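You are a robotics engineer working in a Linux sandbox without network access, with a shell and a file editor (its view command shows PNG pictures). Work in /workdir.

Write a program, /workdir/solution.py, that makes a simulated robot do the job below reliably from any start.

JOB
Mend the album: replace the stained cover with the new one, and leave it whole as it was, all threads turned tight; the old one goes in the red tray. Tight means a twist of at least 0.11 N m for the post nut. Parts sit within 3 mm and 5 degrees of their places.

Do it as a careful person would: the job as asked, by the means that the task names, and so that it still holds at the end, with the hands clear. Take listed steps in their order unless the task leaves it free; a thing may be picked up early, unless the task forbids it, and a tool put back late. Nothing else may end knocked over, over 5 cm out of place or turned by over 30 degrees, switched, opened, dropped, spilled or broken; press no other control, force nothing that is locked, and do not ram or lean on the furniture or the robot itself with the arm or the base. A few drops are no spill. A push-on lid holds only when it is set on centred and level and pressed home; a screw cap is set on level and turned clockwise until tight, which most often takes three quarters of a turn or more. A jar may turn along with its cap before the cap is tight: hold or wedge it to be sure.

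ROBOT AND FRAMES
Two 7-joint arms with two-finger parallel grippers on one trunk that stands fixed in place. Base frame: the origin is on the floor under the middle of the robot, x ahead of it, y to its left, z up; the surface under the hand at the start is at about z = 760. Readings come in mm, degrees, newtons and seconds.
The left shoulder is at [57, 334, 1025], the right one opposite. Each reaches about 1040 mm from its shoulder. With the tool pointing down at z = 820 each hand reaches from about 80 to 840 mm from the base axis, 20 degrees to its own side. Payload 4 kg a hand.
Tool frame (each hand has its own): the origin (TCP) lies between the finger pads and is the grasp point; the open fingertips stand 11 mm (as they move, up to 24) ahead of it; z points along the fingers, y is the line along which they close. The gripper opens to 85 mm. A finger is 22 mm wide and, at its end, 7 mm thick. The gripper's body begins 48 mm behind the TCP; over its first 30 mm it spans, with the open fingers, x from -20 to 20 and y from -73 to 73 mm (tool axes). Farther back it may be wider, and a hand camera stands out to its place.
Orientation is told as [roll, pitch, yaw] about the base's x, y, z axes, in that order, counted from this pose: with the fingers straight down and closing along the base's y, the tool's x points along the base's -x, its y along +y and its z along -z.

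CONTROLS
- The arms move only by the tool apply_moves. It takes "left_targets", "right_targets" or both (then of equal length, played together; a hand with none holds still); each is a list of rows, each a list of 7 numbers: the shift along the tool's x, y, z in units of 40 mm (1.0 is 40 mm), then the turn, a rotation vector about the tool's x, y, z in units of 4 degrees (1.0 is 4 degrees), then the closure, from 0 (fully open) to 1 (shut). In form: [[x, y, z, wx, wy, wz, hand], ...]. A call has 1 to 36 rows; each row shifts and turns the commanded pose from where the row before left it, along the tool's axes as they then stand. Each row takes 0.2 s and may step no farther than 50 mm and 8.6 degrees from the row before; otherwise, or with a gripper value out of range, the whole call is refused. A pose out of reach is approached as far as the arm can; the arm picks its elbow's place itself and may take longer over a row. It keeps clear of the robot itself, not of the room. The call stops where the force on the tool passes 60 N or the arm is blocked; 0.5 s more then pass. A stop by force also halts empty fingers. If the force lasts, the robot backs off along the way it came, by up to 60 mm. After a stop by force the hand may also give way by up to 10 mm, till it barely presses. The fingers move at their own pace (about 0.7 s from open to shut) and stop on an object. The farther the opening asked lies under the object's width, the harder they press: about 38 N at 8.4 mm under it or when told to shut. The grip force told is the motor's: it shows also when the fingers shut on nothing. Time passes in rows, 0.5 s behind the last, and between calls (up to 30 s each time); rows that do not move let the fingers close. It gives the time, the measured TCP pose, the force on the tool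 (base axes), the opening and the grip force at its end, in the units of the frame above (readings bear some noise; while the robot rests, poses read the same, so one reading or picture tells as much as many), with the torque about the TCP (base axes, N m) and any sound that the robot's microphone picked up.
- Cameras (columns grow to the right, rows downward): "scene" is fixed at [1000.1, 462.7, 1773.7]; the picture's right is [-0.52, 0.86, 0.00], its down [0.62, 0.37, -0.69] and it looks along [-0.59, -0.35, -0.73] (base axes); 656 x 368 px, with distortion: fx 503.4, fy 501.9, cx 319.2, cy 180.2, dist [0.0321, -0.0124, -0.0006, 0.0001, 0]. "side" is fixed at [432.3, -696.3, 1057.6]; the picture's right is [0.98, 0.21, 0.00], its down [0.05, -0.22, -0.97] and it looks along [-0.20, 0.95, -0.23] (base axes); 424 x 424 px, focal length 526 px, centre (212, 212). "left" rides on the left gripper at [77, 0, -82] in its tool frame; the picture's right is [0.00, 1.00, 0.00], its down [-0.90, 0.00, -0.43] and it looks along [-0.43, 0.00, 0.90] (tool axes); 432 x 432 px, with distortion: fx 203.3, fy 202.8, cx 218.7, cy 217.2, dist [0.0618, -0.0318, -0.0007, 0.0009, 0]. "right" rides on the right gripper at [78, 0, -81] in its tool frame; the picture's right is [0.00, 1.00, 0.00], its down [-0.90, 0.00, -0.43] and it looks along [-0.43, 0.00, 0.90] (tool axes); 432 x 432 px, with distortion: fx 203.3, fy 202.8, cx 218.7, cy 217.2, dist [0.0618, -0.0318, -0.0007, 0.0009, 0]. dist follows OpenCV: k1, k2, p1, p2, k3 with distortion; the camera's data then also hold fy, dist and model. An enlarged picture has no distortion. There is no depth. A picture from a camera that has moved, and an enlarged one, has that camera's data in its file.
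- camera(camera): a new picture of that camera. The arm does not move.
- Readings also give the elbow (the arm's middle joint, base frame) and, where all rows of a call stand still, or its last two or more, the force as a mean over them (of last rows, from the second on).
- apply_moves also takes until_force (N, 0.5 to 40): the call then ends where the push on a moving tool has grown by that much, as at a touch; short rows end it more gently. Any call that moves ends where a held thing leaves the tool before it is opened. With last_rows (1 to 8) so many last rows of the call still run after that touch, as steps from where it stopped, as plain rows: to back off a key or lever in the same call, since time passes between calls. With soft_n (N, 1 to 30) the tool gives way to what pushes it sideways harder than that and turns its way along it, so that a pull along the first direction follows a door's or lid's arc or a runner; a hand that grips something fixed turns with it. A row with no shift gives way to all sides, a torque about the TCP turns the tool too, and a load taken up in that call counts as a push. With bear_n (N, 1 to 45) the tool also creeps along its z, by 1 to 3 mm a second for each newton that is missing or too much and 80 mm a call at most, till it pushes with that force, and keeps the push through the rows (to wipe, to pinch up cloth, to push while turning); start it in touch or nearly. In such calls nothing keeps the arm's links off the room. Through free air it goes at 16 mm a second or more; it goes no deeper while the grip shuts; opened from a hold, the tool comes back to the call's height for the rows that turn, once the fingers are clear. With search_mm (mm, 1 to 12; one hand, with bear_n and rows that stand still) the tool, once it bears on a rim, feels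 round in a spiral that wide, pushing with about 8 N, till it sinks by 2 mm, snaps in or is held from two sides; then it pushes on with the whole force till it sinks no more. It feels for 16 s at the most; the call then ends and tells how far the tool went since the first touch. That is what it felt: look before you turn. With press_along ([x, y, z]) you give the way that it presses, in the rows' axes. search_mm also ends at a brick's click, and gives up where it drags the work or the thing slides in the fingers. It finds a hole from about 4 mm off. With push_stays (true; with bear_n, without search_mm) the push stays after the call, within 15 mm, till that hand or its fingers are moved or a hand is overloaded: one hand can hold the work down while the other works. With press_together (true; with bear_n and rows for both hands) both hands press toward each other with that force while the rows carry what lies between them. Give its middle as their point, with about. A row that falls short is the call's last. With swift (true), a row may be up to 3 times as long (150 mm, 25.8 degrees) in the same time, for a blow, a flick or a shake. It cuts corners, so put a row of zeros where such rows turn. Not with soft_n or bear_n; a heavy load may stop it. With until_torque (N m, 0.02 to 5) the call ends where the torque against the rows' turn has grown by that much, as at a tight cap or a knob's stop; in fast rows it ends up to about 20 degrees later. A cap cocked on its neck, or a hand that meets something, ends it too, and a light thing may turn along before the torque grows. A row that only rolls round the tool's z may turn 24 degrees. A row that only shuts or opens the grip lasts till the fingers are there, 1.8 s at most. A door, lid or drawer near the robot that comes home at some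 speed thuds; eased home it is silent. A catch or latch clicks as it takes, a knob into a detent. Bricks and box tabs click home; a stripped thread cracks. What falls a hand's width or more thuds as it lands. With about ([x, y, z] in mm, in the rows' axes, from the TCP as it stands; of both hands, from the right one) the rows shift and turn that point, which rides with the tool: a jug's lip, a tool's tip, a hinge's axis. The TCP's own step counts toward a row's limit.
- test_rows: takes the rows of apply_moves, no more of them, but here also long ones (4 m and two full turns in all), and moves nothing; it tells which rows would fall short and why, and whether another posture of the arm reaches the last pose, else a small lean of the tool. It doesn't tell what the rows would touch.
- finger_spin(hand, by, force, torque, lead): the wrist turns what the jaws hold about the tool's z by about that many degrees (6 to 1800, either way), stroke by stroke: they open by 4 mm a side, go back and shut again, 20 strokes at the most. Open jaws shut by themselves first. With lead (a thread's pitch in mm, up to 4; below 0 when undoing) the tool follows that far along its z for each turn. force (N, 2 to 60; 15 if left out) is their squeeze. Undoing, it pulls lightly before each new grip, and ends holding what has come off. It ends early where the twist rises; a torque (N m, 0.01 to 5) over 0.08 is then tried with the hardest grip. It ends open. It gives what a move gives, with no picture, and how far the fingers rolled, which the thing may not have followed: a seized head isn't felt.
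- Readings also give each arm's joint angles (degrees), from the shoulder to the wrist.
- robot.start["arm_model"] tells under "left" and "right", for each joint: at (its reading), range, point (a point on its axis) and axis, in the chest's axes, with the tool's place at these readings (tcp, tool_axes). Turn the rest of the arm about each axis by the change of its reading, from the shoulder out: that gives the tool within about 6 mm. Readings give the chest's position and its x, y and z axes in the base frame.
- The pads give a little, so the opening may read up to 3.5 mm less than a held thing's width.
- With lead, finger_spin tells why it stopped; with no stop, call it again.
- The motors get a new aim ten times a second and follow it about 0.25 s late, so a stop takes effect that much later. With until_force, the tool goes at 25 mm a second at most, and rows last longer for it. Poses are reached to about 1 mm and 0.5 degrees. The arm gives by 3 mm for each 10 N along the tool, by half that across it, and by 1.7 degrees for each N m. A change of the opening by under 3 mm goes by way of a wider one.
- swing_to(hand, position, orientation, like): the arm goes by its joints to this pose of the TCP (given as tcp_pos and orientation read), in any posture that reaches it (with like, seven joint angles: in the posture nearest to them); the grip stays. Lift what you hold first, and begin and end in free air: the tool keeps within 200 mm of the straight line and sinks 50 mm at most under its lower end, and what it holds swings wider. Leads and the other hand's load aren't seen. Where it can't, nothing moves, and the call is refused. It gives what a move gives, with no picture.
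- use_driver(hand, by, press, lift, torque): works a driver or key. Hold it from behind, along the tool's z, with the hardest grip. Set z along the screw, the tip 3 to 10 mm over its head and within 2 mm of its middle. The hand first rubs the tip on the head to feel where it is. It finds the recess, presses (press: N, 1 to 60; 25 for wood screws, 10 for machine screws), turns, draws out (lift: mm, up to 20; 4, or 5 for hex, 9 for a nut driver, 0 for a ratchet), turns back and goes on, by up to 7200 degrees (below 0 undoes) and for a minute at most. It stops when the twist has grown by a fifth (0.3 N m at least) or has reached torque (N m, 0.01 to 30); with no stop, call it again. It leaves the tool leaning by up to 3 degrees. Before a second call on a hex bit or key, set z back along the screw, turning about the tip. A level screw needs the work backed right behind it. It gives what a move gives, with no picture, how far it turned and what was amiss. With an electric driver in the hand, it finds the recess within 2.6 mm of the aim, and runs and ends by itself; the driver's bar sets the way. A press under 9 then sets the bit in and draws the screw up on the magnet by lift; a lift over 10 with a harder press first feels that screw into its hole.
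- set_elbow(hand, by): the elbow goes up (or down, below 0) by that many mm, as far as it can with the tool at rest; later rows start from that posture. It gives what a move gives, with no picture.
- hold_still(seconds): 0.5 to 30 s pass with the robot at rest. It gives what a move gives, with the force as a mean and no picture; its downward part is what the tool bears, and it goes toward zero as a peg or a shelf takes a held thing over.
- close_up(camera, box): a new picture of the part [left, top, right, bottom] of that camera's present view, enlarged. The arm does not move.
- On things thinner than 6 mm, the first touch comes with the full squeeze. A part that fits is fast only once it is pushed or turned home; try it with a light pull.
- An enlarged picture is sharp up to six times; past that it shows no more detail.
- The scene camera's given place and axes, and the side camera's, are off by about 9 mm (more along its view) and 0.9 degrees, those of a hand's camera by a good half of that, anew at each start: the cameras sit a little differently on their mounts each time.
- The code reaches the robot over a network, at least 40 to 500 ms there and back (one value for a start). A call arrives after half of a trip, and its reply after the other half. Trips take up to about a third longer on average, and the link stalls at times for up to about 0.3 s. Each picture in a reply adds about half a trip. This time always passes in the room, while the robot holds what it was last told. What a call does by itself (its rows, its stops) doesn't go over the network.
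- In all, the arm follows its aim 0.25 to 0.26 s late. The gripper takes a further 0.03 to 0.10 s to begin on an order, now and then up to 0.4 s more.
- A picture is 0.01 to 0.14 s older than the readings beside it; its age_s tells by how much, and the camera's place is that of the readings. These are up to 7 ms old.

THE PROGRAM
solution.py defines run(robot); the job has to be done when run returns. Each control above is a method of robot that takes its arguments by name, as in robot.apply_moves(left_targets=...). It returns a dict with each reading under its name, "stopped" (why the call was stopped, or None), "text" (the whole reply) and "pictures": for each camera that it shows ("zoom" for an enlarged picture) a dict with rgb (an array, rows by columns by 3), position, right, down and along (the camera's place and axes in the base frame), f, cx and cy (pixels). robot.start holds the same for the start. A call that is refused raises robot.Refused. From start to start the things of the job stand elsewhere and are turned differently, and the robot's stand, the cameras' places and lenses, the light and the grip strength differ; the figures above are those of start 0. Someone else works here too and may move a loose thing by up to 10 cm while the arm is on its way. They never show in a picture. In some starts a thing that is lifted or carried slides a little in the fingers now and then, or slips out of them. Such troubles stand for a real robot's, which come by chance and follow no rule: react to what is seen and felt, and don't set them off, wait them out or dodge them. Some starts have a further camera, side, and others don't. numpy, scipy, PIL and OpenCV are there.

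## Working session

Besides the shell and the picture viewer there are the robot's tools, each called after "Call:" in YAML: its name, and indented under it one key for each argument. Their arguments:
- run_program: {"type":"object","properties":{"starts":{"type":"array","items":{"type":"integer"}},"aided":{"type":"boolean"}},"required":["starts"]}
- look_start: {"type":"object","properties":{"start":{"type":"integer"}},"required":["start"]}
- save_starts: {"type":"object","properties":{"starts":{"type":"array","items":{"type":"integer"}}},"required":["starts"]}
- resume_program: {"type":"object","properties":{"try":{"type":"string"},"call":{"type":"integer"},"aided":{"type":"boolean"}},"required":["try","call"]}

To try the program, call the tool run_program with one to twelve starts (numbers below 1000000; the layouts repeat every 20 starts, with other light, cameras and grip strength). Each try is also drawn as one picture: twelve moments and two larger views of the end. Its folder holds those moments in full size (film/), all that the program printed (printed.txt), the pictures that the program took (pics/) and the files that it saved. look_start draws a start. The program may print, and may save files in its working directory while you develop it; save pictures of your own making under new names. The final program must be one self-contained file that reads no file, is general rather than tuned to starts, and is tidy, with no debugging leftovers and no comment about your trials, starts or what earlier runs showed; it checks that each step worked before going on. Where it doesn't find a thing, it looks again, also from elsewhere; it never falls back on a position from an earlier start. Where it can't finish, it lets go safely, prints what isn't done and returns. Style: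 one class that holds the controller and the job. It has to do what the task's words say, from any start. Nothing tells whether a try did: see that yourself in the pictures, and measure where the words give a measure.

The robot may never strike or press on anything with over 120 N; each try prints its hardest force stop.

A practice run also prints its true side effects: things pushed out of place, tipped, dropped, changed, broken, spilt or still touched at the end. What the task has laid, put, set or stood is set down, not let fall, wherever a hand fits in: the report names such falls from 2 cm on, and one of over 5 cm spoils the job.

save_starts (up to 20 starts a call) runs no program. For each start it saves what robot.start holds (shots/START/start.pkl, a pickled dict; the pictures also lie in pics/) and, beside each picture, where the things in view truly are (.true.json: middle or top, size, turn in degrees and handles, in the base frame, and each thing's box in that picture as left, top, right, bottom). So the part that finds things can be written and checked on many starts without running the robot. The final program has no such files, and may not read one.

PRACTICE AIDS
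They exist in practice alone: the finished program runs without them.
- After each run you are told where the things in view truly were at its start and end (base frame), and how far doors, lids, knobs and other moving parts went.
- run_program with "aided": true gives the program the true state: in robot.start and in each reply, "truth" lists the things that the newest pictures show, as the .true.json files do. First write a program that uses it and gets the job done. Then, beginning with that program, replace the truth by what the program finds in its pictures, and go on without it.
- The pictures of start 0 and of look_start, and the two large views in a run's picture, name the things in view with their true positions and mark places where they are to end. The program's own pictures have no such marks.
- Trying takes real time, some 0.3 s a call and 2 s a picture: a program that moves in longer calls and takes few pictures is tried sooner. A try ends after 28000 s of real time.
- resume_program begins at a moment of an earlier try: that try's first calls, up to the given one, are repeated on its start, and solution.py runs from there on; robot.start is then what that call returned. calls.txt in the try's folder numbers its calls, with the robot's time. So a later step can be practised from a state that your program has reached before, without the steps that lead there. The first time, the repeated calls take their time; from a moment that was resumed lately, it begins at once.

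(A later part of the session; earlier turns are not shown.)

Call:
run_program:
  starts: [0,1,2,3,4,5,6,7,8,9,10,11]
  aided: true

```text
start 0: the program ran to its end; ended at 505 s after 268 calls; force stops 0; side effects: none; picture: runs/019_start0/film.png
truly, at the start (base frame, mm): album middle [430.0, 85.0, 784.0], turned -113.0 degrees; new cover middle [362.0, 274.0, 777.0], turned -99.0 degrees; spine strip middle [447.0, 125.0, 796.0], turned -113.0 degrees; post nut middle [409.0, 141.0, 805.0], turned -113.0 degrees; post nut middle [486.0, 108.0, 805.0], turned -113.0 degrees; stained cover middle [430.0, 85.0, 787.0], turned -113.0 degrees; red tray top [377.0, -120.0, 764.0], turned -90.0 degrees; blank board middle [615.0, -30.0, 761.0], turned 2.0 degrees; red tray middle [377.0, -120.0, 771.0], turned -90.0 degrees; blank board middle [620.0, 70.0, 761.0], turned -3.0 degrees; pencil middle [745.0, 0.0, 764.0], turned 82.0 degrees; cover board middle [615.0, 220.0, 761.0], turned -87.0 degrees; thread roll middle [802.0, -177.0, 783.0], turned -78.0 degrees; eraser middle [730.0, 160.0, 766.0], turned -70.0 degrees; bone folder middle [725.0, 288.0, 763.0], turned -82.0 degrees; ruler middle [795.0, 100.0, 761.0], turned -88.0 degrees
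truly, at the end (base frame, mm): album middle [425.0, 84.0, 784.0], turned -108.0 degrees; new cover middle [362.0, 274.0, 777.0], turned -99.0 degrees; spine strip middle [438.0, 125.0, 796.0], turned -108.0 degrees; post nut middle [473.0, 182.0, 766.0], turned 26.0 degrees; post nut middle [478.0, 112.0, 805.0], turned -108.0 degrees; stained cover middle [425.0, 84.0, 787.0], turned -108.0 degrees; red tray top [377.0, -120.0, 764.0], turned -90.0 degrees; cover board middle [615.0, 220.0, 761.0], turned -87.0 degrees; blank board middle [620.0, 70.0, 761.0], turned -3.0 degrees; blank board middle [615.0, -30.0, 761.0], turned 2.0 degrees; eraser middle [730.0, 160.0, 766.0], turned -70.0 degrees; bone folder middle [725.0, 288.0, 763.0], turned -82.0 degrees; red tray middle [377.0, -120.0, 771.0], turned -90.0 degrees; pencil middle [745.0, 0.0, 764.0], turned 82.0 degrees; ruler middle [795.0, 100.0, 761.0], turned -88.0 degrees; red thread middle [618.0, -551.0, 763.0]
robot time 504.5 real 940 views 55 calls 209

start 1: the program ran to its end; ended at 536 s after 279 calls; force stops 0; side effects: none; picture: runs/019_start1/film.png
truly, at the start (base frame, mm): album middle [528.0, 35.0, 784.0], turned -85.0 degrees; new cover middle [447.0, 220.0, 777.0], turned -82.0 degrees; spine strip middle [524.0, 78.0, 796.0], turned -85.0 degrees; post nut middle [482.0, 74.0, 805.0], turned -85.0 degrees; post nut middle [565.0, 82.0, 805.0], turned -85.0 degrees; stained cover middle [528.0, 35.0, 787.0], turned -85.0 degrees; red tray top [477.0, -170.0, 764.0], turned -90.0 degrees; red tray middle [477.0, -170.0, 771.0], turned -90.0 degrees; cover rest middle [447.0, 220.0, 766.0], turned 8.0 degrees; cover board middle [715.0, 170.0,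 761.0], turned -87.0 degrees; blank board middle [715.0, -80.0, 761.0], turned 2.0 degrees
truly, at the end (base frame, mm): album middle [475.0, 19.0, 784.0], turned -136.0 degrees; new cover middle [345.0, 267.0, 777.0], turned -137.0 degrees; spine strip middle [506.0, 49.0, 796.0], turned -136.0 degrees; post nut middle [481.0, 64.0, 809.0], turned -147.0 degrees; post nut middle [535.0, 19.0, 805.0], turned -136.0 degrees; stained cover middle [475.0, 19.0, 787.0], turned -136.0 degrees; red tray top [477.0, -170.0, 764.0], turned -90.0 degrees; cover rest middle [348.0, 245.0, 766.0], turned -43.0 degrees; red tray middle [477.0, -170.0, 771.0], turned -90.0 degrees; blank board middle [720.0, 20.0, 761.0], turned -3.0 degrees; cover board middle [715.0, 170.0, 761.0], turned -87.0 degrees; blank board middle [715.0, -80.0, 761.0], turned 2.0 degrees; eraser middle [830.0, 110.0, 766.0], turned -70.0 degrees; bone folder middle [825.0, 238.0, 763.0], turned -82.0 degrees; pencil middle [845.0, -50.0, 764.0], turned 82.0 degrees; ruler middle [895.0, 50.0, 761.0], turned -88.0 degrees
The stained cover is not where it was; looking for it.
  ~~~~~~~~^^^^^^^^^
  File "solution.py", line 1316, in put_away
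    m.lift(N); m.home = spot; m.set_down()
    ~~~~~~^^^
  File "solution.py", line 841, in lift
    self.rise(7)
    ~~~~~~~~~^^^
  File "solution.py", line 583, in rise
    self.play(self.rows_up(max(self.safe_height() - self.aim[Z], 0), step) + self.pause(1))
    ~~~~~~~~~^^^^^^^^^^^^^^^^^^^^^^^^^^^^^^^^^^^^^^^^^^^^^^^^^^^^^^^^^^^^^^^^^^^^^^^^^^^^^^
  File "solution.py", line 1272, in play
    try: return super().play(rows, **o)
                ~~~~~~~~~~~~^^^^^^^^^^^
  File "solution.py", line 565, in play
    raise RuntimeError(f"the {name} slipped out of the fingers")
RuntimeError: the near nut slipped out of the fingers

robot time 536.2 real 975 views 59 calls 217

start 2: the program ran to its end; ended at 456 s after 208 calls; force stops 0; side effects: none; picture: runs/019_start2/film.png
truly, at the start (base frame, mm): album middle [388.0, 83.0, 784.0], turned -55.0 degrees; new cover middle [431.0, 265.0, 777.0], turned -68.0 degrees; spine strip middle [363.0, 118.0, 796.0], turned -55.0 degrees; post nut middle [329.0, 94.0, 805.0], turned -55.0 degrees; post nut middle [398.0, 142.0, 805.0], turned -55.0 degrees; stained cover middle [388.0, 83.0, 787.0], turned -55.0 degrees; red tray top [377.0, -120.0, 764.0], turned -90.0 degrees; red tray middle [377.0, -120.0, 771.0], turned -90.0 degrees; blank board middle [615.0, -30.0, 761.0], turned 2.0 degrees; cover board middle [615.0, 220.0, 761.0], turned -87.0 degrees; blank board middle [620.0, 70.0, 761.0], turned -3.0 degrees; bone folder middle [725.0, 288.0, 763.0], turned -82.0 degrees
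truly, at the end (base frame, mm): album middle [384.0, 84.0, 784.0], turned -51.0 degrees; new cover middle [431.0, 265.0, 777.0], turned -68.0 degrees; spine strip middle [357.0, 117.0, 796.0], turned -51.0 degrees; post nut middle [325.0, 91.0, 805.0], turned 65.0 degrees; post nut middle [390.0, 143.0, 805.0], turned -51.0 degrees; stained cover middle [384.0, 84.0, 787.0], turned -51.0 degrees; red tray top [377.0, -120.0, 764.0], turned -90.0 degrees; red tray middle [377.0, -120.0, 771.0], turned -90.0 degrees; blank board middle [620.0, 70.0, 761.0], turned -3.0 degrees; blank board middle [615.0, -30.0, 761.0], turned 2.0 degrees; cover board middle [615.0, 220.0, 761.0], turned -87.0 degrees; red thread middle [618.0, -551.0, 763.0]; red thread tail middle [608.0, -571.0, 763.0]; eraser middle [730.0, 160.0, 766.0], turned -70.0 degrees; pencil middle [745.0, 0.0, 764.0], turned 82.0 degrees
robot time 455.5 real 927 views 43 calls 164

start 3: the program ran to its end; ended at 789 s after 474 calls; force stops 0; side effects: none; picture: runs/019_start3/film.png
truly, at the start (base frame, mm): album middle [488.0, -36.0, 784.0], turned -104.0 degrees; new cover middle [545.0, 131.0, 777.0], turned -105.0 degrees; spine strip middle [499.0, 6.0, 796.0], turned -104.0 degrees; post nut middle [458.0, 16.0, 805.0], turned -104.0 degrees; post nut middle [540.0, -4.0, 805.0], turned -104.0 degrees; stained cover middle [488.0, -36.0, 787.0], turned -104.0 degrees; red tray top [477.0, -220.0, 764.0], turned -90.0 degrees; red tray middle [477.0, -220.0, 771.0], turned -90.0 degrees; cover board middle [715.0, 120.0, 761.0], turned -87.0 degrees; blank board middle [720.0, -30.0, 761.0], turned -3.0 degrees
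truly, at the end (base frame, mm): album middle [484.0, -40.0, 784.0], turned -99.0 degrees; new cover middle [546.0, 132.0, 777.0], turned -105.0 degrees; spine strip middle [490.0, 3.0, 796.0], turned -99.0 degrees; post nut middle [442.0, 74.0, 766.0], turned -44.0 degrees; post nut middle [532.0, -4.0, 805.0], turned -99.0 degrees; stained cover middle [484.0, -40.0, 787.0], turned -99.0 degrees; red tray top [477.0, -220.0, 764.0], turned -90.0 degrees; cover board middle [715.0, 120.0, 761.0], turned -87.0 degrees; blank board middle [720.0, -30.0, 761.0], turned -3.0 degrees; red tray middle [477.0, -220.0, 771.0], turned -90.0 degrees; blank board middle [715.0, -130.0, 761.0], turned 2.0 degrees; bone folder middle [825.0, 188.0, 763.0], turned -82.0 degrees; eraser middle [830.0, 60.0, 766.0], turned -70.0 degrees
The near nut has toppled; turning it over.
Trouble: the hand does not reach its place.
Trouble: the hand does not reach its place.
Trouble: the hand does not reach its place.
Trouble: the hand does not reach its place.
Trouble: the hand does not reach its place.
Trouble: the hand does not reach its place.
Trouble: the hand does not reach its place.
Trouble: the hand does not reach its place.
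Traceback (most recent call last):
  File "solution.py", line 1304, in run
    try: experiment(m, k)
         ~~~~~~~~~~^^^^^^
  File "solution.py", line 1352, in experiment
    for _ in range(2): topple(m, -40, 55); restore(m)
                                           ~~~~~~~^^^
  File "solution.py", line 1345, in restore
    assert m.attempt(m.take_off, N)
           ~~~~~~~~~^^^^^^^^^^^^^^^
AssertionError

robot time 789.1 real 1360 views 129 calls 344

start 4: the program ran to its end; ended at 506 s after 232 calls; force stops 0; side effects: none; picture: runs/019_start4/film.png
truly, at the start (base frame, mm): album middle [374.0, 111.0, 784.0], turned -84.0 degrees; new cover middle [333.0, 252.0, 777.0], turned -92.0 degrees; spine strip middle [370.0, 154.0, 796.0], turned -84.0 degrees; post nut middle [328.0, 150.0, 805.0], turned -84.0 degrees; post nut middle [411.0, 158.0, 805.0], turned -84.0 degrees; stained cover middle [374.0, 111.0, 787.0], turned -84.0 degrees; red tray top [377.0, -120.0, 764.0], turned -90.0 degrees; red tray middle [377.0, -120.0, 771.0], turned -90.0 degrees; cover rest middle [333.0, 252.0, 766.0], turned -2.0 degrees; blank board middle [615.0, -30.0, 761.0], turned 2.0 degrees; cover board middle [615.0, 220.0, 761.0], turned -87.0 degrees; blank board middle [620.0, 70.0, 761.0], turned -3.0 degrees; bone folder middle [725.0, 288.0, 763.0], turned -82.0 degrees; eraser middle [730.0, 160.0, 766.0], turned -70.0 degrees
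truly, at the end (base frame, mm): album middle [373.0, 115.0, 784.0], turned -81.0 degrees; new cover middle [333.0, 252.0, 777.0], turned -92.0 degrees; spine strip middle [366.0, 157.0, 796.0], turned -81.0 degrees; post nut middle [443.0, 241.0, 766.0], turned 119.0 degrees; post nut middle [408.0, 164.0, 805.0], turned -81.0 degrees; stained cover middle [373.0, 115.0, 787.0], turned -81.0 degrees; red tray top [377.0, -120.0, 764.0], turned -90.0 degrees; cover rest middle [333.0, 252.0, 766.0], turned -2.0 degrees; cover board middle [615.0, 220.0, 761.0], turned -87.0 degrees; blank board middle [620.0, 70.0, 761.0], turned -3.0 degrees; bone folder middle [725.0, 288.0, 763.0], turned -82.0 degrees; eraser middle [730.0, 160.0, 766.0], turned -70.0 degrees; blank board middle [615.0, -30.0, 761.0], turned 2.0 degrees; ruler middle [795.0, 100.0, 761.0], turned -88.0 degrees; red tray middle [377.0, -120.0, 771.0], turned -90.0 degrees; pencil middle [745.0, 0.0, 764.0], turned 82.0 degrees
The near nut has toppled; turning it over.
File "solution.py", line 1352, in experiment
    for _ in range(2): topple(m, -40, 55); restore(m)
                       ~~~~~~^^^^^^^^^^^^
  File "solution.py", line 1340, in topple
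    m.approach(N, hand); m.grip(N); m.in_hand = np.linalg.inv(m.hand) @ m.home
    ~~~~~~~~~~^^^^^^^^^
  File "solution.py", line 823, in approach
    self.settle(hand @ frame(z=15), 0.8)
    ~~~~~~~~~~~^^^^^^^^^^^^^^^^^^^^^^^^^
  File "solution.py", line 1278, in settle
    c = Dev.calls; super().settle(target, tol)
                   ~~~~~~~~~~~~~~^^^^^^^^^^^^^
  File "solution.py", line 605, in settle
    raise RuntimeError("the hand does not reach its place")
RuntimeError: the hand does not reach its place

robot time 505.8 real 893 views 56 calls 171

start 5: the program ran to its end; ended at 273 s after 124 calls; force stops 0; side effects: none; picture: runs/019_start5/film.png
truly, at the start (base frame, mm): album middle [412.0, 16.0, 784.0], turned -125.0 degrees; new cover middle [378.0, 227.0, 777.0], turned -101.0 degrees; spine strip middle [436.0, 52.0, 796.0], turned -125.0 degrees; post nut middle [402.0, 76.0, 805.0], turned -125.0 degrees; post nut middle [471.0, 28.0, 805.0], turned -125.0 degrees; stained cover middle [412.0, 16.0, 787.0], turned -125.0 degrees; red tray top [377.0, -170.0, 764.0], turned -90.0 degrees; cover board middle [615.0, 170.0, 761.0], turned -87.0 degrees; red tray middle [377.0, -170.0, 771.0], turned -90.0 degrees; bone folder middle [725.0, 238.0, 763.0], turned -82.0 degrees; blank board middle [615.0, -80.0, 761.0], turned 2.0 degrees; blank board middle [620.0, 20.0, 761.0], turned -3.0 degrees; eraser middle [730.0, 110.0, 766.0], turned -70.0 degrees; thread roll middle [802.0, -227.0, 783.0], turned -78.0 degrees; pencil middle [745.0, -50.0, 764.0], turned 82.0 degrees; ruler middle [795.0, 50.0, 761.0], turned -88.0 degrees
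truly, at the end (base frame, mm): album middle [411.0, 12.0, 784.0], turned -120.0 degrees; new cover middle [378.0, 227.0, 777.0], turned -101.0 degrees; spine strip middle [433.0, 49.0, 796.0], turned -120.0 degrees; post nut middle [468.0, 101.0, 766.0], turned 168.0 degrees; post nut middle [469.0, 28.0, 805.0], turned -120.0 degrees; stained cover middle [411.0, 12.0, 787.0], turned -120.0 degrees; red tray top [377.0, -170.0, 764.0], turned -90.0 degrees; blank board middle [620.0, 20.0, 761.0], turned -3.0 degrees; cover board middle [615.0, 170.0, 761.0], turned -87.0 degrees; blank board middle [615.0, -80.0, 761.0], turned 2.0 degrees; red tray middle [377.0, -170.0, 771.0], turned -90.0 degrees; eraser middle [730.0, 110.0, 766.0], turned -70.0 degrees; bone folder middle [725.0, 238.0, 763.0], turned -82.0 degrees; pencil middle [745.0, -50.0, 764.0], turned 82.0 degrees; ruler middle [795.0, 50.0, 761.0], turned -88.0 degrees; red thread middle [618.0, -601.0, 763.0]
Traceback (most recent call last):
  File "solution.py", line 1304, in run
    try: experiment(m, k)
         ~~~~~~~~~~^^^^^^
  File "solution.py", line 1354, in experiment
    topple(m, -40, 55); m.find(N); spots = m.free_spots(N); m.approach(N, m.best_grasp(N, m.poses[N] @ frame(0, 0, 16, 180))[0]); m.grip(N)
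    ~~~~~~^^^^^^^^^^^^
  File "solution.py", line 1340, in topple
    m.approach(N, hand); m.grip(N); m.in_hand = np.linalg.inv(m.hand) @ m.home
    ~~~~~~~~~~^^^^^^^^^
  File "solution.py", line 821, in approach
    raise RuntimeError(f"the {name} is no longer under the hand")
RuntimeError: the near nut is no longer under the hand

robot time 272.8 real 492 views 32 calls 91

start 6: the program ran to its end; ended at 312 s after 125 calls; force stops 0; side effects: none; picture: runs/019_start6/film.png
truly, at the start (base frame, mm): album middle [385.0, 77.0, 784.0], turned -87.0 degrees; new cover middle [341.0, 215.0, 777.0], turned -94.0 degrees; spine strip middle [383.0, 120.0, 796.0], turned -87.0 degrees; post nut middle [341.0, 118.0, 805.0], turned -87.0 degrees; post nut middle [425.0, 122.0, 805.0], turned -87.0 degrees; stained cover middle [385.0, 77.0, 787.0], turned -87.0 degrees; red tray top [377.0, -120.0, 764.0], turned -90.0 degrees; cover board middle [615.0, 220.0, 761.0], turned -87.0 degrees; bone folder middle [725.0, 288.0, 763.0], turned -82.0 degrees; red tray middle [377.0, -120.0, 771.0], turned -90.0 degrees; blank board middle [615.0, -30.0, 761.0], turned 2.0 degrees; eraser middle [730.0, 160.0, 766.0], turned -70.0 degrees; blank board middle [620.0, 70.0, 761.0], turned -3.0 degrees; lamp post middle [944.0, 392.0, 1115.0], turned to 0.0 degrees (shut 0.0, open 60.0); pencil middle [745.0, 0.0, 764.0], turned 82.0 degrees; lamp switch middle [940.0, 350.0, 792.0], turned to 12.0 degrees (shut -12.0, open 12.0)
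truly, at the end (base frame, mm): album middle [382.0, 78.0, 784.0], turned -81.0 degrees; new cover middle [341.0, 215.0, 777.0], turned -94.0 degrees; spine strip middle [375.0, 121.0, 796.0], turned -81.0 degrees; post nut middle [452.0, 196.0, 766.0], turned 144.0 degrees; post nut middle [416.0, 127.0, 805.0], turned -81.0 degrees; stained cover middle [382.0, 78.0, 787.0], turned -81.0 degrees; red tray top [377.0, -120.0, 764.0], turned -90.0 degrees; cover board middle [615.0, 220.0, 761.0], turned -87.0 degrees; blank board middle [620.0, 70.0, 761.0], turned -3.0 degrees; blank board middle [615.0, -30.0, 761.0], turned 2.0 degrees; eraser middle [730.0, 160.0, 766.0], turned -70.0 degrees; red tray middle [377.0, -120.0, 771.0], turned -90.0 degrees; bone folder middle [725.0, 288.0, 763.0], turned -82.0 degrees; pencil middle [745.0, 0.0, 764.0], turned 82.0 degrees; ruler middle [795.0, 100.0, 761.0], turned -88.0 degrees; red thread middle [618.0, -551.0, 763.0]
truly, parts that move: lamp post turns from 0 (shut) to 60 (open) degrees: 0 at the start, 0 to 0 on the way, 0 at the end; lamp switch turns from -12 (shut) to 12 (open) degrees: 12 at the start, 12 to 12 on the way, 12 at the end
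Traceback (most recent call last):
  File "solution.py", line 1304, in run
    try: experiment(m, k)
         ~~~~~~~~~~^^^^^^
  File "solution.py", line 1354, in experiment
    topple(m, -40, 55); m.find(N); spots = m.free_spots(N); m.approach(N, m.best_grasp(N, m.poses[N] @ frame(0, 0, 16, 180))[0]); m.grip(N)
    ~~~~~~^^^^^^^^^^^^
  File "solution.py", line 1340, in topple
    m.approach(N, hand); m.grip(N); m.in_hand = np.linalg.inv(m.hand) @ m.home
    ~~~~~~~~~~^^^^^^^^^
  File "solution.py", line 821, in approach
    raise RuntimeError(f"the {name} is no longer under the hand")
RuntimeError: the near nut is no longer under the hand

robot time 311.2 real 542 views 32 calls 91

start 7: the program ran to its end; ended at 387 s after 170 calls; force stops 0; side effects: none; picture: runs/019_start7/film.png
truly, at the start (base frame, mm): album middle [418.0, 113.0, 784.0], turned -102.0 degrees; new cover middle [449.0, 291.0, 777.0], turned -66.0 degrees; spine strip middle [426.0, 156.0, 796.0], turned -102.0 degrees; post nut middle [385.0, 164.0, 805.0], turned -102.0 degrees; post nut middle [468.0, 147.0, 805.0], turned -102.0 degrees; stained cover middle [418.0, 113.0, 787.0], turned -102.0 degrees; red tray top [427.0, -70.0, 764.0], turned -90.0 degrees; red tray middle [427.0, -70.0, 771.0], turned -90.0 degrees; cover rest middle [449.0, 291.0, 766.0], turned 24.0 degrees; blank board middle [665.0, 20.0, 761.0], turned 2.0 degrees; cover board middle [665.0, 270.0, 761.0], turned -87.0 degrees; blank board middle [670.0, 120.0, 761.0], turned -3.0 degrees; bone folder middle [775.0, 338.0, 763.0], turned -82.0 degrees
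truly, at the end (base frame, mm): album middle [416.0, 111.0, 784.0], turned -96.0 degrees; new cover middle [467.0, 291.0, 777.0], turned -66.0 degrees; spine strip middle [421.0, 153.0, 796.0], turned -96.0 degrees; post nut middle [508.0, 204.0, 766.0], turned -127.0 degrees; post nut middle [462.0, 149.0, 805.0], turned -96.0 degrees; stained cover middle [416.0, 111.0, 787.0], turned -96.0 degrees; red tray top [427.0, -70.0, 764.0], turned -90.0 degrees; cover rest middle [449.0, 291.0, 766.0], turned 24.0 degrees; cover board middle [665.0, 270.0, 761.0], turned -87.0 degrees; blank board middle [670.0, 120.0, 761.0], turned -3.0 degrees; red tray middle [427.0, -70.0, 771.0], turned -90.0 degrees; blank board middle [665.0, 20.0, 761.0], turned 2.0 degrees; eraser middle [780.0, 210.0, 766.0], turned -70.0 degrees; red thread tail middle [658.0, -521.0, 763.0]; bone folder middle [775.0, 338.0, 763.0], turned -82.0 degrees; red thread middle [668.0, -501.0, 763.0]
The fingers have no room at the near nut; pulling it clear.
The fingers have no room at the new cover; pulling it clear.
robot time 386.4 real 686 views 50 calls 118

start 8: the program ran to its end; ended at 706 s after 337 calls; force stops 0; side effects: none; picture: runs/019_start8/film.png
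truly, at the start (base frame, mm): album middle [419.0, 64.0, 784.0], turned -92.0 degrees; new cover middle [375.0, 227.0, 777.0], turned -118.0 degrees; spine strip middle [420.0, 107.0, 796.0], turned -92.0 degrees; post nut middle [378.0, 109.0, 805.0], turned -92.0 degrees; post nut middle [462.0, 105.0, 805.0], turned -92.0 degrees; stained cover middle [419.0, 64.0, 787.0], turned -92.0 degrees; red tray top [377.0, -170.0, 764.0], turned -90.0 degrees; blank board middle [615.0, -80.0, 761.0], turned 2.0 degrees; red tray middle [377.0, -170.0, 771.0], turned -90.0 degrees; blank board middle [620.0, 20.0, 761.0], turned -3.0 degrees; pencil middle [745.0, -50.0, 764.0], turned 82.0 degrees; thread roll middle [802.0, -227.0, 783.0], turned -78.0 degrees; eraser middle [730.0, 110.0, 766.0], turned -70.0 degrees; cover board middle [615.0, 170.0, 761.0], turned -87.0 degrees; ruler middle [795.0, 50.0, 761.0], turned -88.0 degrees; bone folder middle [725.0, 238.0, 763.0], turned -82.0 degrees
truly, at the end (base frame, mm): album middle [419.0, 61.0, 784.0], turned -86.0 degrees; new cover middle [375.0, 227.0, 777.0], turned -118.0 degrees; spine strip middle [416.0, 104.0, 796.0], turned -86.0 degrees; post nut middle [496.0, 180.0, 766.0], turned 147.0 degrees; post nut middle [458.0, 107.0, 805.0], turned -86.0 degrees; stained cover middle [419.0, 61.0, 787.0], turned -86.0 degrees; red tray top [377.0, -170.0, 764.0], turned -90.0 degrees; cover board middle [615.0, 170.0, 761.0], turned -87.0 degrees; bone folder middle [725.0, 238.0, 763.0], turned -82.0 degrees; blank board middle [620.0, 20.0, 761.0], turned -3.0 degrees; eraser middle [730.0, 110.0, 766.0], turned -70.0 degrees; blank board middle [615.0, -80.0, 761.0], turned 2.0 degrees; ruler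 middle [795.0, 50.0, 761.0], turned -88.0 degrees; pencil middle [745.0, -50.0, 764.0], turned 82.0 degrees; red tray middle [377.0, -170.0, 771.0], turned -90.0 degrees; red thread middle [618.0, -601.0, 763.0]
truly, parts that move: lamp post turns from 0 (shut) to 60 (open) degrees: 0 at the start, 0 to 0 on the way, 0 at the end; lamp switch turns from -12 (shut) to 12 (open) degrees: 12 at the start, 12 to 12 on the way, 12 at the end
Trouble: INJECTED drop of the near nut at [512. 206. 846.].
Trouble: INJECTED drop of the near nut at [489. 171. 846.].
The near nut has toppled; turning it over.
The near nut has toppled; turning it over.
The near nut has toppled; turning it over.
robot time 705.6 real 1222 views 88 calls 245

start 9: the program ran to its end; ended at 652 s after 342 calls; force stops 0; side effects: none; picture: runs/019_start9/film.png
truly, at the start (base frame, mm): album middle [500.0, -34.0, 784.0], turned -110.0 degrees; new cover middle [489.0, 159.0, 777.0], turned -91.0 degrees; spine strip middle [515.0, 6.0, 796.0], turned -110.0 degrees; post nut middle [475.0, 21.0, 805.0], turned -110.0 degrees; post nut middle [554.0, -8.0, 805.0], turned -110.0 degrees; stained cover middle [500.0, -34.0, 787.0], turned -110.0 degrees; red tray top [477.0, -220.0, 764.0], turned -90.0 degrees; red tray middle [477.0, -220.0, 771.0], turned -90.0 degrees; cover board middle [715.0, 120.0, 761.0], turned -87.0 degrees; blank board middle [720.0, -30.0, 761.0], turned -3.0 degrees
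truly, at the end (base frame, mm): album middle [499.0, -33.0, 784.0], turned -109.0 degrees; new cover middle [489.0, 159.0, 777.0], turned -91.0 degrees; spine strip middle [512.0, 8.0, 796.0], turned -109.0 degrees; post nut middle [512.0, 71.0, 766.0], turned 76.0 degrees; post nut middle [552.0, -6.0, 805.0], turned -109.0 degrees; stained cover middle [499.0, -33.0, 787.0], turned -109.0 degrees; red tray top [477.0, -220.0, 764.0], turned -90.0 degrees; cover board middle [715.0, 120.0, 761.0], turned -87.0 degrees; blank board middle [720.0, -30.0, 761.0], turned -3.0 degrees; blank board middle [715.0, -130.0, 761.0], turned 2.0 degrees; eraser middle [830.0, 60.0, 766.0], turned -70.0 degrees; bone folder middle [825.0, 188.0, 763.0], turned -82.0 degrees; red tray middle [477.0, -220.0, 771.0], turned -90.0 degrees; pencil middle [845.0, -100.0, 764.0], turned 82.0 degrees; ruler middle [895.0, 0.0, 761.0], turned -88.0 degrees
Trouble: INJECTED drop of the near nut at [512.  72. 821.].
Trouble: INJECTED drop of the near nut at [577.  71. 826.].
Trouble: INJECTED drop of the near nut at [580.  72. 848.].
Trouble: INJECTED drop of the near nut at [597.  65. 846.].
robot time 651.8 real 1025 views 93 calls 244

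start 10: the program ran to its end; ended at 656 s after 346 calls; force stops 0; side effects: none; picture: runs/019_start10/film.png
truly, at the start (base frame, mm): album middle [456.0, -15.0, 784.0], turned -73.0 degrees; new cover middle [494.0, 150.0, 777.0], turned -105.0 degrees; spine strip middle [444.0, 26.0, 796.0], turned -73.0 degrees; post nut middle [403.0, 13.0, 805.0], turned -73.0 degrees; post nut middle [484.0, 38.0, 805.0], turned -73.0 degrees; stained cover middle [456.0, -15.0, 787.0], turned -73.0 degrees; red tray top [427.0, -220.0, 764.0], turned -90.0 degrees; red tray middle [427.0, -220.0, 771.0], turned -90.0 degrees; blank board middle [665.0, -130.0, 761.0], turned 2.0 degrees; blank board middle [670.0, -30.0, 761.0], turned -3.0 degrees; cover board middle [665.0, 120.0, 761.0], turned -87.0 degrees; bone folder middle [775.0, 188.0, 763.0], turned -82.0 degrees; pencil middle [795.0, -100.0, 764.0], turned 82.0 degrees; thread roll middle [852.0, -277.0, 783.0], turned -78.0 degrees; eraser middle [780.0, 60.0, 766.0], turned -70.0 degrees; ruler middle [845.0, 0.0, 761.0], turned -88.0 degrees
truly, at the end (base frame, mm): album middle [453.0, -19.0, 784.0], turned -67.0 degrees; new cover middle [494.0, 150.0, 777.0], turned -105.0 degrees; spine strip middle [436.0, 20.0, 796.0], turned -67.0 degrees; post nut middle [406.0, 72.0, 766.0], turned 151.0 degrees; post nut middle [474.0, 37.0, 805.0], turned -67.0 degrees; stained cover middle [453.0, -19.0, 787.0], turned -67.0 degrees; red tray top [427.0, -220.0, 764.0], turned -90.0 degrees; cover board middle [665.0, 120.0, 761.0], turned -87.0 degrees; blank board middle [670.0, -30.0, 761.0], turned -3.0 degrees; red tray middle [427.0, -220.0, 771.0], turned -90.0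 degrees; blank board middle [665.0, -130.0, 761.0], turned 2.0 degrees; eraser middle [780.0, 60.0, 766.0], turned -70.0 degrees; bone folder middle [775.0, 188.0, 763.0], turned -82.0 degrees
Trouble: INJECTED drop of the near nut at [402.  73. 821.].
Trouble: INJECTED drop of the near nut at [380.  95. 847.].
Trouble: INJECTED drop of the near nut at [397.  68. 834.].
Trouble: INJECTED drop of the near nut at [362. 111. 813.].
robot time 655.7 real 1058 views 93 calls 248

start 11: the program ran to its end; ended at 655 s after 327 calls; force stops 0; side effects: none; picture: runs/019_start11/film.png
truly, at the start (base frame, mm): album middle [506.0, 22.0, 784.0], turned -78.0 degrees; new cover middle [476.0, 239.0, 777.0], turned -102.0 degrees; spine strip middle [496.0, 64.0, 796.0], turned -78.0 degrees; post nut middle [455.0, 55.0, 805.0], turned -78.0 degrees; post nut middle [537.0, 73.0, 805.0], turned -78.0 degrees; stained cover middle [506.0, 22.0, 787.0], turned -78.0 degrees; red tray top [477.0, -170.0, 764.0], turned -90.0 degrees; red tray middle [477.0, -170.0, 771.0], turned -90.0 degrees; blank board middle [715.0, -80.0, 761.0], turned 2.0 degrees; cover rest middle [476.0, 239.0, 766.0], turned -12.0 degrees; blank board middle [720.0, 20.0, 761.0], turned -3.0 degrees; pencil middle [845.0, -50.0, 764.0], turned 82.0 degrees; cover board middle [715.0, 170.0, 761.0], turned -87.0 degrees; thread roll middle [902.0, -227.0, 783.0], turned -78.0 degrees
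truly, at the end (base frame, mm): album middle [505.0, 23.0, 784.0], turned -76.0 degrees; new cover middle [476.0, 239.0, 777.0], turned -102.0 degrees; spine strip middle [494.0, 65.0, 796.0], turned -76.0 degrees; post nut middle [524.0, 132.0, 766.0], turned -74.0 degrees; post nut middle [535.0, 75.0, 805.0], turned -76.0 degrees; stained cover middle [505.0, 23.0, 787.0], turned -76.0 degrees; red tray top [477.0, -170.0, 764.0], turned -90.0 degrees; cover rest middle [476.0, 239.0, 766.0], turned -12.0 degrees; cover board middle [715.0, 170.0, 761.0], turned -87.0 degrees; blank board middle [720.0, 20.0, 761.0], turned -3.0 degrees; bone folder middle [825.0, 238.0, 763.0], turned -82.0 degrees; eraser middle [830.0, 110.0, 766.0], turned -70.0 degrees; blank board middle [715.0, -80.0, 761.0], turned 2.0 degrees; red tray middle [477.0, -170.0, 771.0], turned -90.0 degrees; pencil middle [845.0, -50.0, 764.0], turned 82.0 degrees; ruler middle [895.0, 50.0, 761.0], turned -88.0 degrees
Trouble: INJECTED drop of the near nut at [488. 120. 845.].
Trouble: the near nut slipped out of the fingers.
The near nut has toppled; turning it over.
The near nut has toppled; turning it over.
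Trouble: INJECTED drop of the near nut at [448. 138. 849.].
The near nut has toppled; turning it over.
robot time 655.0 real 1064 views 90 calls 233
```

```bash
cd /workdir; for r in 0 1; do echo == $r; grep -n -E "####|STATE|ccw to|is_threaded ->|gauge|in hand|lower_on_posts ->|##" runs/019_start$r/log.txt | sed -E "s/ +/ /g; s/'//g; s/\.0//g; s/\(spine str[^)]*\),?//" | cut -c1-200; done
```

```text
== 0
49: is_threaded -> True
54: is_threaded -> False
59:#### kind cw
71:gauge_nut [near nut] t=303.3
75: in hand [ 0.4 0. -28.3]
81: lower_on_posts -> True
86: STATE seated [(album, [427, 83, 784], -109, 0),  (post nut, [402, 138, 811], 18, 0), (post nut, [481, 110, 805], -109, 0)]
90: STATE cw [(album, [427, 83, 784], -109, 0),  (post nut, [402, 138, 811], 89, 0), (post nut, [481, 111, 805], -109, 0)]
93: is_threaded -> True
96: ccw to 268.1 [03, -02, 0]
97: STATE ccw [(album, [427, 83, 784], -108, 0),  (post nut, [401, 137, 811], 16, 0), (post nut, [480, 110, 805], -108, 0)]
100: is_threaded -> True
103: ccw to 268 [03, 05, 03]
104: STATE ccw [(album, [426, 84, 784], -108, 0),  (post nut, [400, 138, 811], -56, 0), (post nut, [479, 112, 805], -108, 0)]
107: is_threaded -> False
111:#### kind pull
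123:gauge_nut [near nut] t=424.1
127: in hand [ -0.3 0. -28.8]
133: lower_on_posts -> True
138: STATE seated [(album, [426, 84, 784], -108, 0),  (post nut, [399, 138, 811], -56, 0), (post nut, [479, 112, 805], -108, 0)]
143: is_threaded -> False
144: STATE pulled [(album, [425, 84, 784], -108, 0),  (post nut, [399, 138, 815], -56, 1), (post nut, [479, 112, 805], -108, 0)]
148: ccw to 267.7 [-01, 04, 0]
149: STATE ccw [(album, [425, 84, 784], -108, 0),  (post nut, [398, 137, 811], -127, 0), (post nut, [478, 112, 805], -108, 0)]
152: is_threaded -> False
156:## robot time 504.5 real 940 views 55 calls 209
== 1
49: is_threaded -> True
54: is_threaded -> False
59:#### kind bear
71:gauge_nut [near nut] t=314.1
75: in hand [ 1. 0. -28.4]
83: lower_on_posts -> False
88: STATE seated [(album, [524, 39, 784], -83, 0),  (post nut, [477, 77, 811], 52, 0), (post nut, [560, 86, 805], -83, 0)]
92: ccw to -10.599999999999994 [-01, -05, -01]
93: STATE ccw [(album, [532, 49, 784], -72, 0),  (post nut, [479, 78, 811], 60, 0), (post nut, [559, 103, 805], -72, 0)]
96: is_threaded -> True
100: ccw to -5.900000000000006 [-03, -01, -03]
101: STATE ccw [(album, [534, 54, 784], -68, 0),  (post nut, [479, 78, 811], 64, 0), (post nut, [557, 110, 805], -68, 0)]
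104: is_threaded -> True
108: ccw to -1.5 [0, -01, 05]
109: STATE ccw [(album, [536, 60, 784], -63, 0),  (post nut, [480, 79, 811], 69, 0), (post nut, [554, 117, 805], -63, 0)]
112: is_threaded -> True
116: ccw to 2.5999999999999943 [0, -06, -04]
117: STATE ccw [(album, [536, 60, 784], -63, 0),  (post nut, [479, 79, 811], 73, 0), (post nut, [554, 117, 805], -63, 0)]
120: is_threaded -> False
124:#### kind plain
126:## The stained cover is not where it was; looking for it.
140:gauge_nut [near nut] t=482.4
144: in hand [ -0.1 0. -26.9]
150: lower_on_posts -> True
155: STATE seated [(album, [534, 60, 784], -63, 0),  (post nut, [477, 79, 811], -21, 0), (post nut, [552, 118, 805], -63, 0)]
158: ccw to 268.4 [06, -04, -02]
159: STATE ccw [(album, [475, 17, 784], -136, 0),  (post nut, [477, 77, 811], -93, 0), (post nut, [535, 17, 805], -136, 0)]
162: is_threaded -> False
163:## ~~~~~~~~^^^^^^^^^
180:## robot time 536.2 real 975 views 59 calls 217
```

View /workdir/runs/019_start1/film.png

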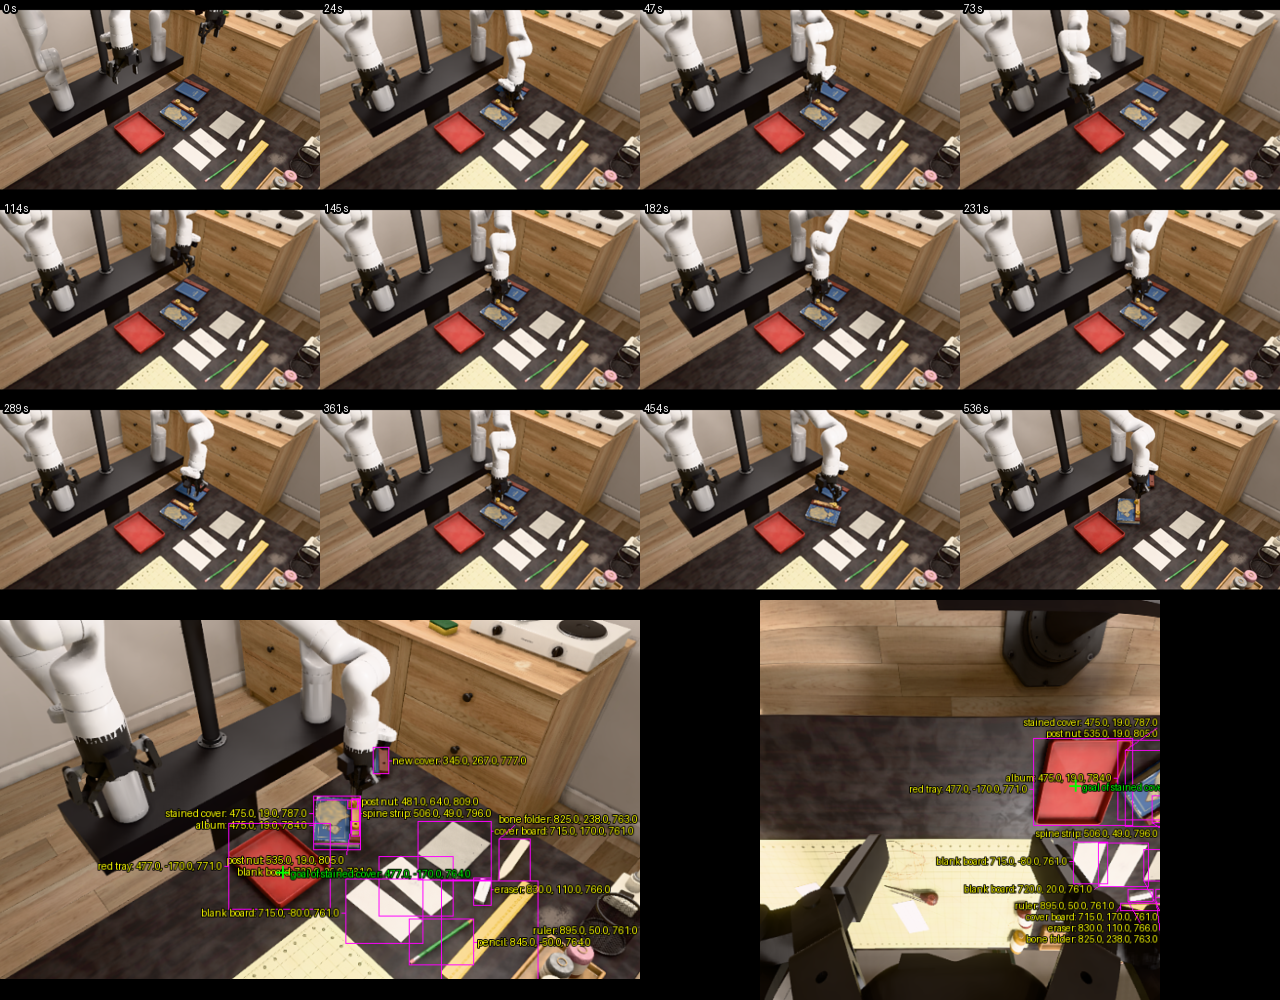

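```bash
cd /workdir
./lg 019_start3 58 100; echo ======; ./lg 019_start4 58 130
```

```text
 fit v[29] near nut q=0.99 [428.2 99.3 760.1 -0.1 -0.3 0.1] err [0.2 0.3 0.6] yaw 126.1
 fit v[30] near nut q=1.00 [427.8 99.2 760.1 -0.1 -0.3 0.1] err [-0.3 0.2 0.6] yaw 126.1
free_spots [near nut] t=280.9
 spot [495.9 60. 760. 75. ]
 play t=294.3 13 {uforce: 4} [417.1 82.1 800.4 0. -39.9 57.6] F[0.9, 0.4, 0.1] T0.01 op 28.2 
 fit v[32] near nut q=0.91 [427.3 97.2 760.1 -0.1 -0.3 0.1] err [-0.8 -1.8 0.6] yaw 126.1
 settle 0.8 n=1 [0.35, -0.28, 0.15, 0.1, -0.2, 0.05]
 play t=298.1 6 {uforce: 2.5} [421.5 89.2 786.3 0. -39.8 57.6] F[-0.1, -0.1, 0.2] T0.01 op 28.2 
set_down [] t=302.1
 play t=307.3 2 {uforce: 4} [498.6 78.7 842.4 -0.1 55.2 78. ] F[0.6, -0.4, -1.0] T-0.01 op 22.1 
 settle 1.5 n=0 [0.74, 0.07, -0.46, 0.1, -0.2, 0.03]
 play t=311.2 18 {uforce: 2.5} [498.9 78.5 783.2 -0.1 55.2 78. ] F[0.0, -1.5, -0.3] T-0.03 op 22.1 
take_off [near nut] t=314.6
 free_spots [near nut] t=314.6
 spot [431.9 100. 760. 0. ]
 fit v[34] stained cover q=0.85 [490.3 2.2 781.6 -8.7] err [-0.2 -0.3 0.1] yaw 0.3
 examine [near nut] t=323.6
 fit v[39, 40, 41, 42] near nut q=0.96 [494.2 51.3 770.1 -173.4 89.8 -96.5] err [-0.3 -0.3 0.1] yaw 6.5 tilt 90 lean 90
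 examine -> True
 pick [near nut] t=352.8
 best_grasp [near nut] t=352.8
 clearance 4.0 [496. 59.1 790.1 -103.2]
 turn_over [near nut] t=352.8
## The near nut has toppled; turning it over.
 free_spots [near nut] t=352.8
 spot [435.9 68. 760. 90. ]
 play t=373.9 12 {uforce: 4} [495.8 59.4 807.6 0. -0.1 256.7] F[0.3, 0.4, 0.0] T-0.01 op 28.8 
 settle 0.8 n=1 [-0.1, -0.18, -0.5, 0.0, 0.1, 0.13]
 play t=377.1 6 {uforce: 2.5} [496.5 59.5 790.2 0. -0.1 256.7] F[-0.4, 0.0, -0.4] T-0.01 op 28.8 
 set_down [] t=381.3
 play t=390.1 3 {uforce: 4} [445. 81.6 842.4 -0.4 55.2 54.8] F[0.3, 0.5, -0.3] T0.01 op 21.6 
 settle 1.5 n=0 [-0.04, -0.21, 0.32, 0.4, -0.2, 0.13]
 play t=394.0 18 {uforce: 2.5} [444.3 80.9 782.7 -0.4 55.2 54.9] F[0.4, -0.8, 0.9] T-0.01 op 21.6 
 examine [near nut] t=397.4
 play t=408.7 35 {} [489.1 77.7 910.3 -0.3 0.2 158.4] F[-0.5, 0.2, -0.3] T0.0 op 82.6 REACH
 play t=423.4 14 {} [421.5 128.6 859.6 -0.2 -0.3 160.2] F[0.2, 0.6, -1.3] T0.01 op 82.6 REACH
 play t=424.5 22 {} [421.1 128.6 859.7 -0.1 -0.2 160.3] F[-0.5, -0.3, -0.5] T0.01 op 82.6 REACH
 fit v[48, 49, 50, 51] near nut q=0.91 [442.1 74. 759.8 -0. ] err [0.1 -0. 0.3] yaw -46.0
 examine -> True
 best_grasp [near nut] t=424.5
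 clearance 4.0 [442.1 74. 788. -0. ]
 play t=429.8 22 {} [421.1 128.7 859.7 -0.1 -0.2 160.3] F[-0.1, 0.5, 0.6] T0.0 op 28.7 REACH
 play t=430.7 21 {uforce: 4} [421.1 128.6 859.7 -0.1 -0.2 160.3] F[-0.4, 0.6, -0.2] T0.0 op 28.7 REACH
======
 fit v[29] near nut q=1.00 [441.4 235.8 760.9 0.1] err [-0.6 0.8 1.4] yaw 126.1
 fit v[30] near nut q=0.99 [441.3 235.8 760.9 0.1] err [-0.7 0.8 1.4] yaw 126.1
free_spots [near nut] t=286.4
 spot [489. 180. 760. 15.]
 play t=305.7 13 {uforce: 4} [446.5 256.2 801.7 0.1 -40.2 255.7] F[-0.5, 0.4, 1.5] T0.01 op 28.9 
 fit v[32] near nut q=0.69 [443.4 241.2 760.9 0.1] err [1.4 6.2 1.4] yaw 126.1
 settle 0.8 n=1 [-0.51, -0.2, -0.07, -0.1, 0.2, -0.03]
 play t=309.6 6 {uforce: 2.5} [445. 250.5 787.1 0.1 -40.2 255.7] F[-0.8, -0.4, 0.4] T0.01 op 28.9 
set_down [] t=313.5
 play t=323.3 2 {uforce: 4} [496.1 197.8 839.6 -0.3 54.8 69.8] F[-0.7, 0.0, 0.7] T-0.01 op 20.6 
 settle 1.5 n=1 [-0.47, 0.98, 0.59, 0.1, -0.3, -0.12]
 play t=328.2 17 {uforce: 2.5} [496.2 197.7 785. -0.1 55.3 70.5] F[-0.5, 0.0, -0.2] T0.03 op 20.6 
take_off [near nut] t=331.4
 free_spots [near nut] t=331.4
 spot [441. 240. 760. 0.]
 fit v[34] stained cover q=0.95 [366. 157.5 781.8 9.2] err [-0.2 0.1 0.3] yaw 0.2
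 examine [near nut] t=340.1
 fit v[39, 40, 41, 42] near nut q=0.83 [483.3 171.7 770.4 11.3 89.6 82.1] err [-0.6 0.9 0.5] yaw 11.1 tilt 90 lean 90
 examine -> True
 pick [near nut] t=369.5
 best_grasp [near nut] t=369.5
 clearance 4.0 [485.9 179.3 790.5 -109.3]
 turn_over [near nut] t=369.5
## The near nut has toppled; turning it over.
 free_spots [near nut] t=369.5
 spot [441. 244. 760. 0.]
 play t=396.5 12 {uforce: 4} [485.7 180.4 808. 0.2 -0.1 250.9] F[0.2, 0.1, -0.5] T0.0 op 28.3 
 settle 0.8 n=1 [-0.07, 0.3, -0.53, -0.2, 0.1, -0.16]
 play t=399.7 6 {uforce: 2.5} [485.6 179.3 789.5 0.2 -0.1 250.9] F[0.8, 1.0, -0.4] T0.0 op 28.3 
 set_down [] t=403.6
 play t=412.3 3 {uforce: 4} [449.2 256.1 841.8 -0.1 54.8 56.6] F[-0.3, -0.4, -0.1] T-0.01 op 21.6 
 settle 1.5 n=0 [0.73, 0.98, -0.03, 0.1, 0.2, 0.21]
 play t=416.3 18 {uforce: 2.5} [448.9 255.7 782.8 -0.1 54.8 56.7] F[1.0, 0.2, -0.1] T0.01 op 21.6 
 examine [near nut] t=419.6
 play t=435.2 14 {} [388.6 237.6 909.9 -0.1 0.2 243.7] F[-0.3, -0.5, -0.1] T0.03 op 83.4 REACH
 play t=437.9 6 {} [387.6 238.5 909.4 -0.2 0. 244.2] F[0.5, 0.2, 0.3] T0.02 op 83.4 REACH
 fit v[48, 49, 50, 51] near nut q=0.91 [445.3 250.1 759.6 -0. ] err [-0.7 0.1 0.1] yaw 150.0
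 examine -> True
 best_grasp [near nut] t=448.3
 clearance 4.0 [445.3 250.1 788. -0. ]
 play t=457.8 12 {uforce: 4} [444.1 249.9 806.4 -0.1 0.3 0. ] F[0.1, 0.7, 0.8] T-0.02 op 28.5 
 fit v[52] near nut q=0.97 [445.1 250.2 760. -0. ] err [-0.9 0.2 0.5] yaw 150.0
 settle 0.8 n=2 [0.06, -0.13, 0.0, 0.2, -0.2, -0.0]
 play t=462.8 6 {uforce: 2.5} [444.1 251.4 787.9 -0.1 0.3 0. ] F[0.1, 0.5, 0.3] T0.01 op 28.5 
 set_down [] t=466.6
 settle 1.5 n=0 [-0.05, -0.4, -0.19, -0.2, 0.1, 0.0]
 play t=471.8 18 {uforce: 2.5} [441.5 240.9 787.9 0. -0.3 -0.1] F[0.0, 0.0, 0.4] T0.03 op 21.8 
 fit v[53] near nut q=1.00 [443.1 241.3 759.9 0. -0.3 -0.1] err [0.1 0.3 0.4] yaw 150.9
 fit v[54] near nut q=1.00 [443.1 241.2 759.9 0. -0.3 -0.1] err [0.1 0.2 0.4] yaw 150.9
free_spots [near nut] t=478.4
 spot [481. 192. 760. 15.]
 play t=494.0 39 {} [444. 252. 869. 0.9 -37.8 241.7] F[-1.1, 0.0, -0.2] T0.01 op 28.8 REACH
 play t=496.1 15 {uforce: 4} [444.4 257.3 839.2 1.1 -38.7 247.6] F[0.1, -0.4, -0.1] T-0.01 op 28.8 REACH
 fit v[56] near nut q=0.97 [444.1 242.8 759.9 0. -0.3 -0.1] err [1. 1.8 0.4] yaw 150.9
 play t=497.9 4 {} [444.5 260.1 818.5 1. -39.2 251.5] F[0.6, 0.0, 0.0] T0.0 op 28.8 REACH
 play t=498.8 3 {} [445. 262.4 807.4 1.5 -39.9 253.2] F[0.8, 0.2, 0.2] T0.03 op 28.8 REACH
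 play t=499.6 3 {} [443.3 261.9 804.9 1.4 -39.9 253.7] F[0.5, 0.6, 0.3] T-0.01 op 28.8 REACH
 play t=500.5 3 {} [443.6 262. 803.6 1.4 -39.9 254.2] F[-0.6, -0.6, 0.0] T0.0 op 28.8 REACH
 play t=501.4 3 {} [443.8 262. 802.6 1.4 -39.9 254.2] F[-0.1, 0.1, -0.1] T-0.02 op 28.8 REACH
 play t=502.3 3 {} [443.6 262.8 800.6 1.5 -39.9 254.7] F[0.2, 0.5, -0.3] T-0.03 op 28.8 REACH
 play t=503.1 3 {} [443.9 262.8 799.9 1.5 -39.9 254.7] F[0.1, -0.1, -0.4] T0.0 op 28.8 REACH
 play t=504.0 3 {} [443.8 263. 798.9 1.5 -39.9 254.7] F[0.0, 0.5, -0.1] T-0.01 op 28.8 REACH
 play t=504.9 3 {} [443.8 262.9 799. 1.5 -39.9 254.7] F[-0.2, -0.7, 0.4] T0.01 op 28.8 REACH
 play t=505.8 3 {} [443.1 263.6 797.9 1.2 -40.3 255.3] F[0.1, 0.3, 0.4] T-0.01 op 28.8 REACH
## File "solution.py", line 1352, in experiment
 for _ in range(2): topple(m, -40, 55); restore(m)
 ~~~~~~^^^^^^^^^^^^
 File "solution.py", line 1340, in topple
 m.approach(N, hand); m.grip(N); m.in_hand = np.linalg.inv(m.hand) @ m.home
 ~~~~~~~~~~^^^^^^^^^
 File "solution.py", line 823, in approach
 self.settle(hand @ frame(z=15), 0.8)
 ~~~~~~~~~~~^^^^^^^^^^^^^^^^^^^^^^^^^
```

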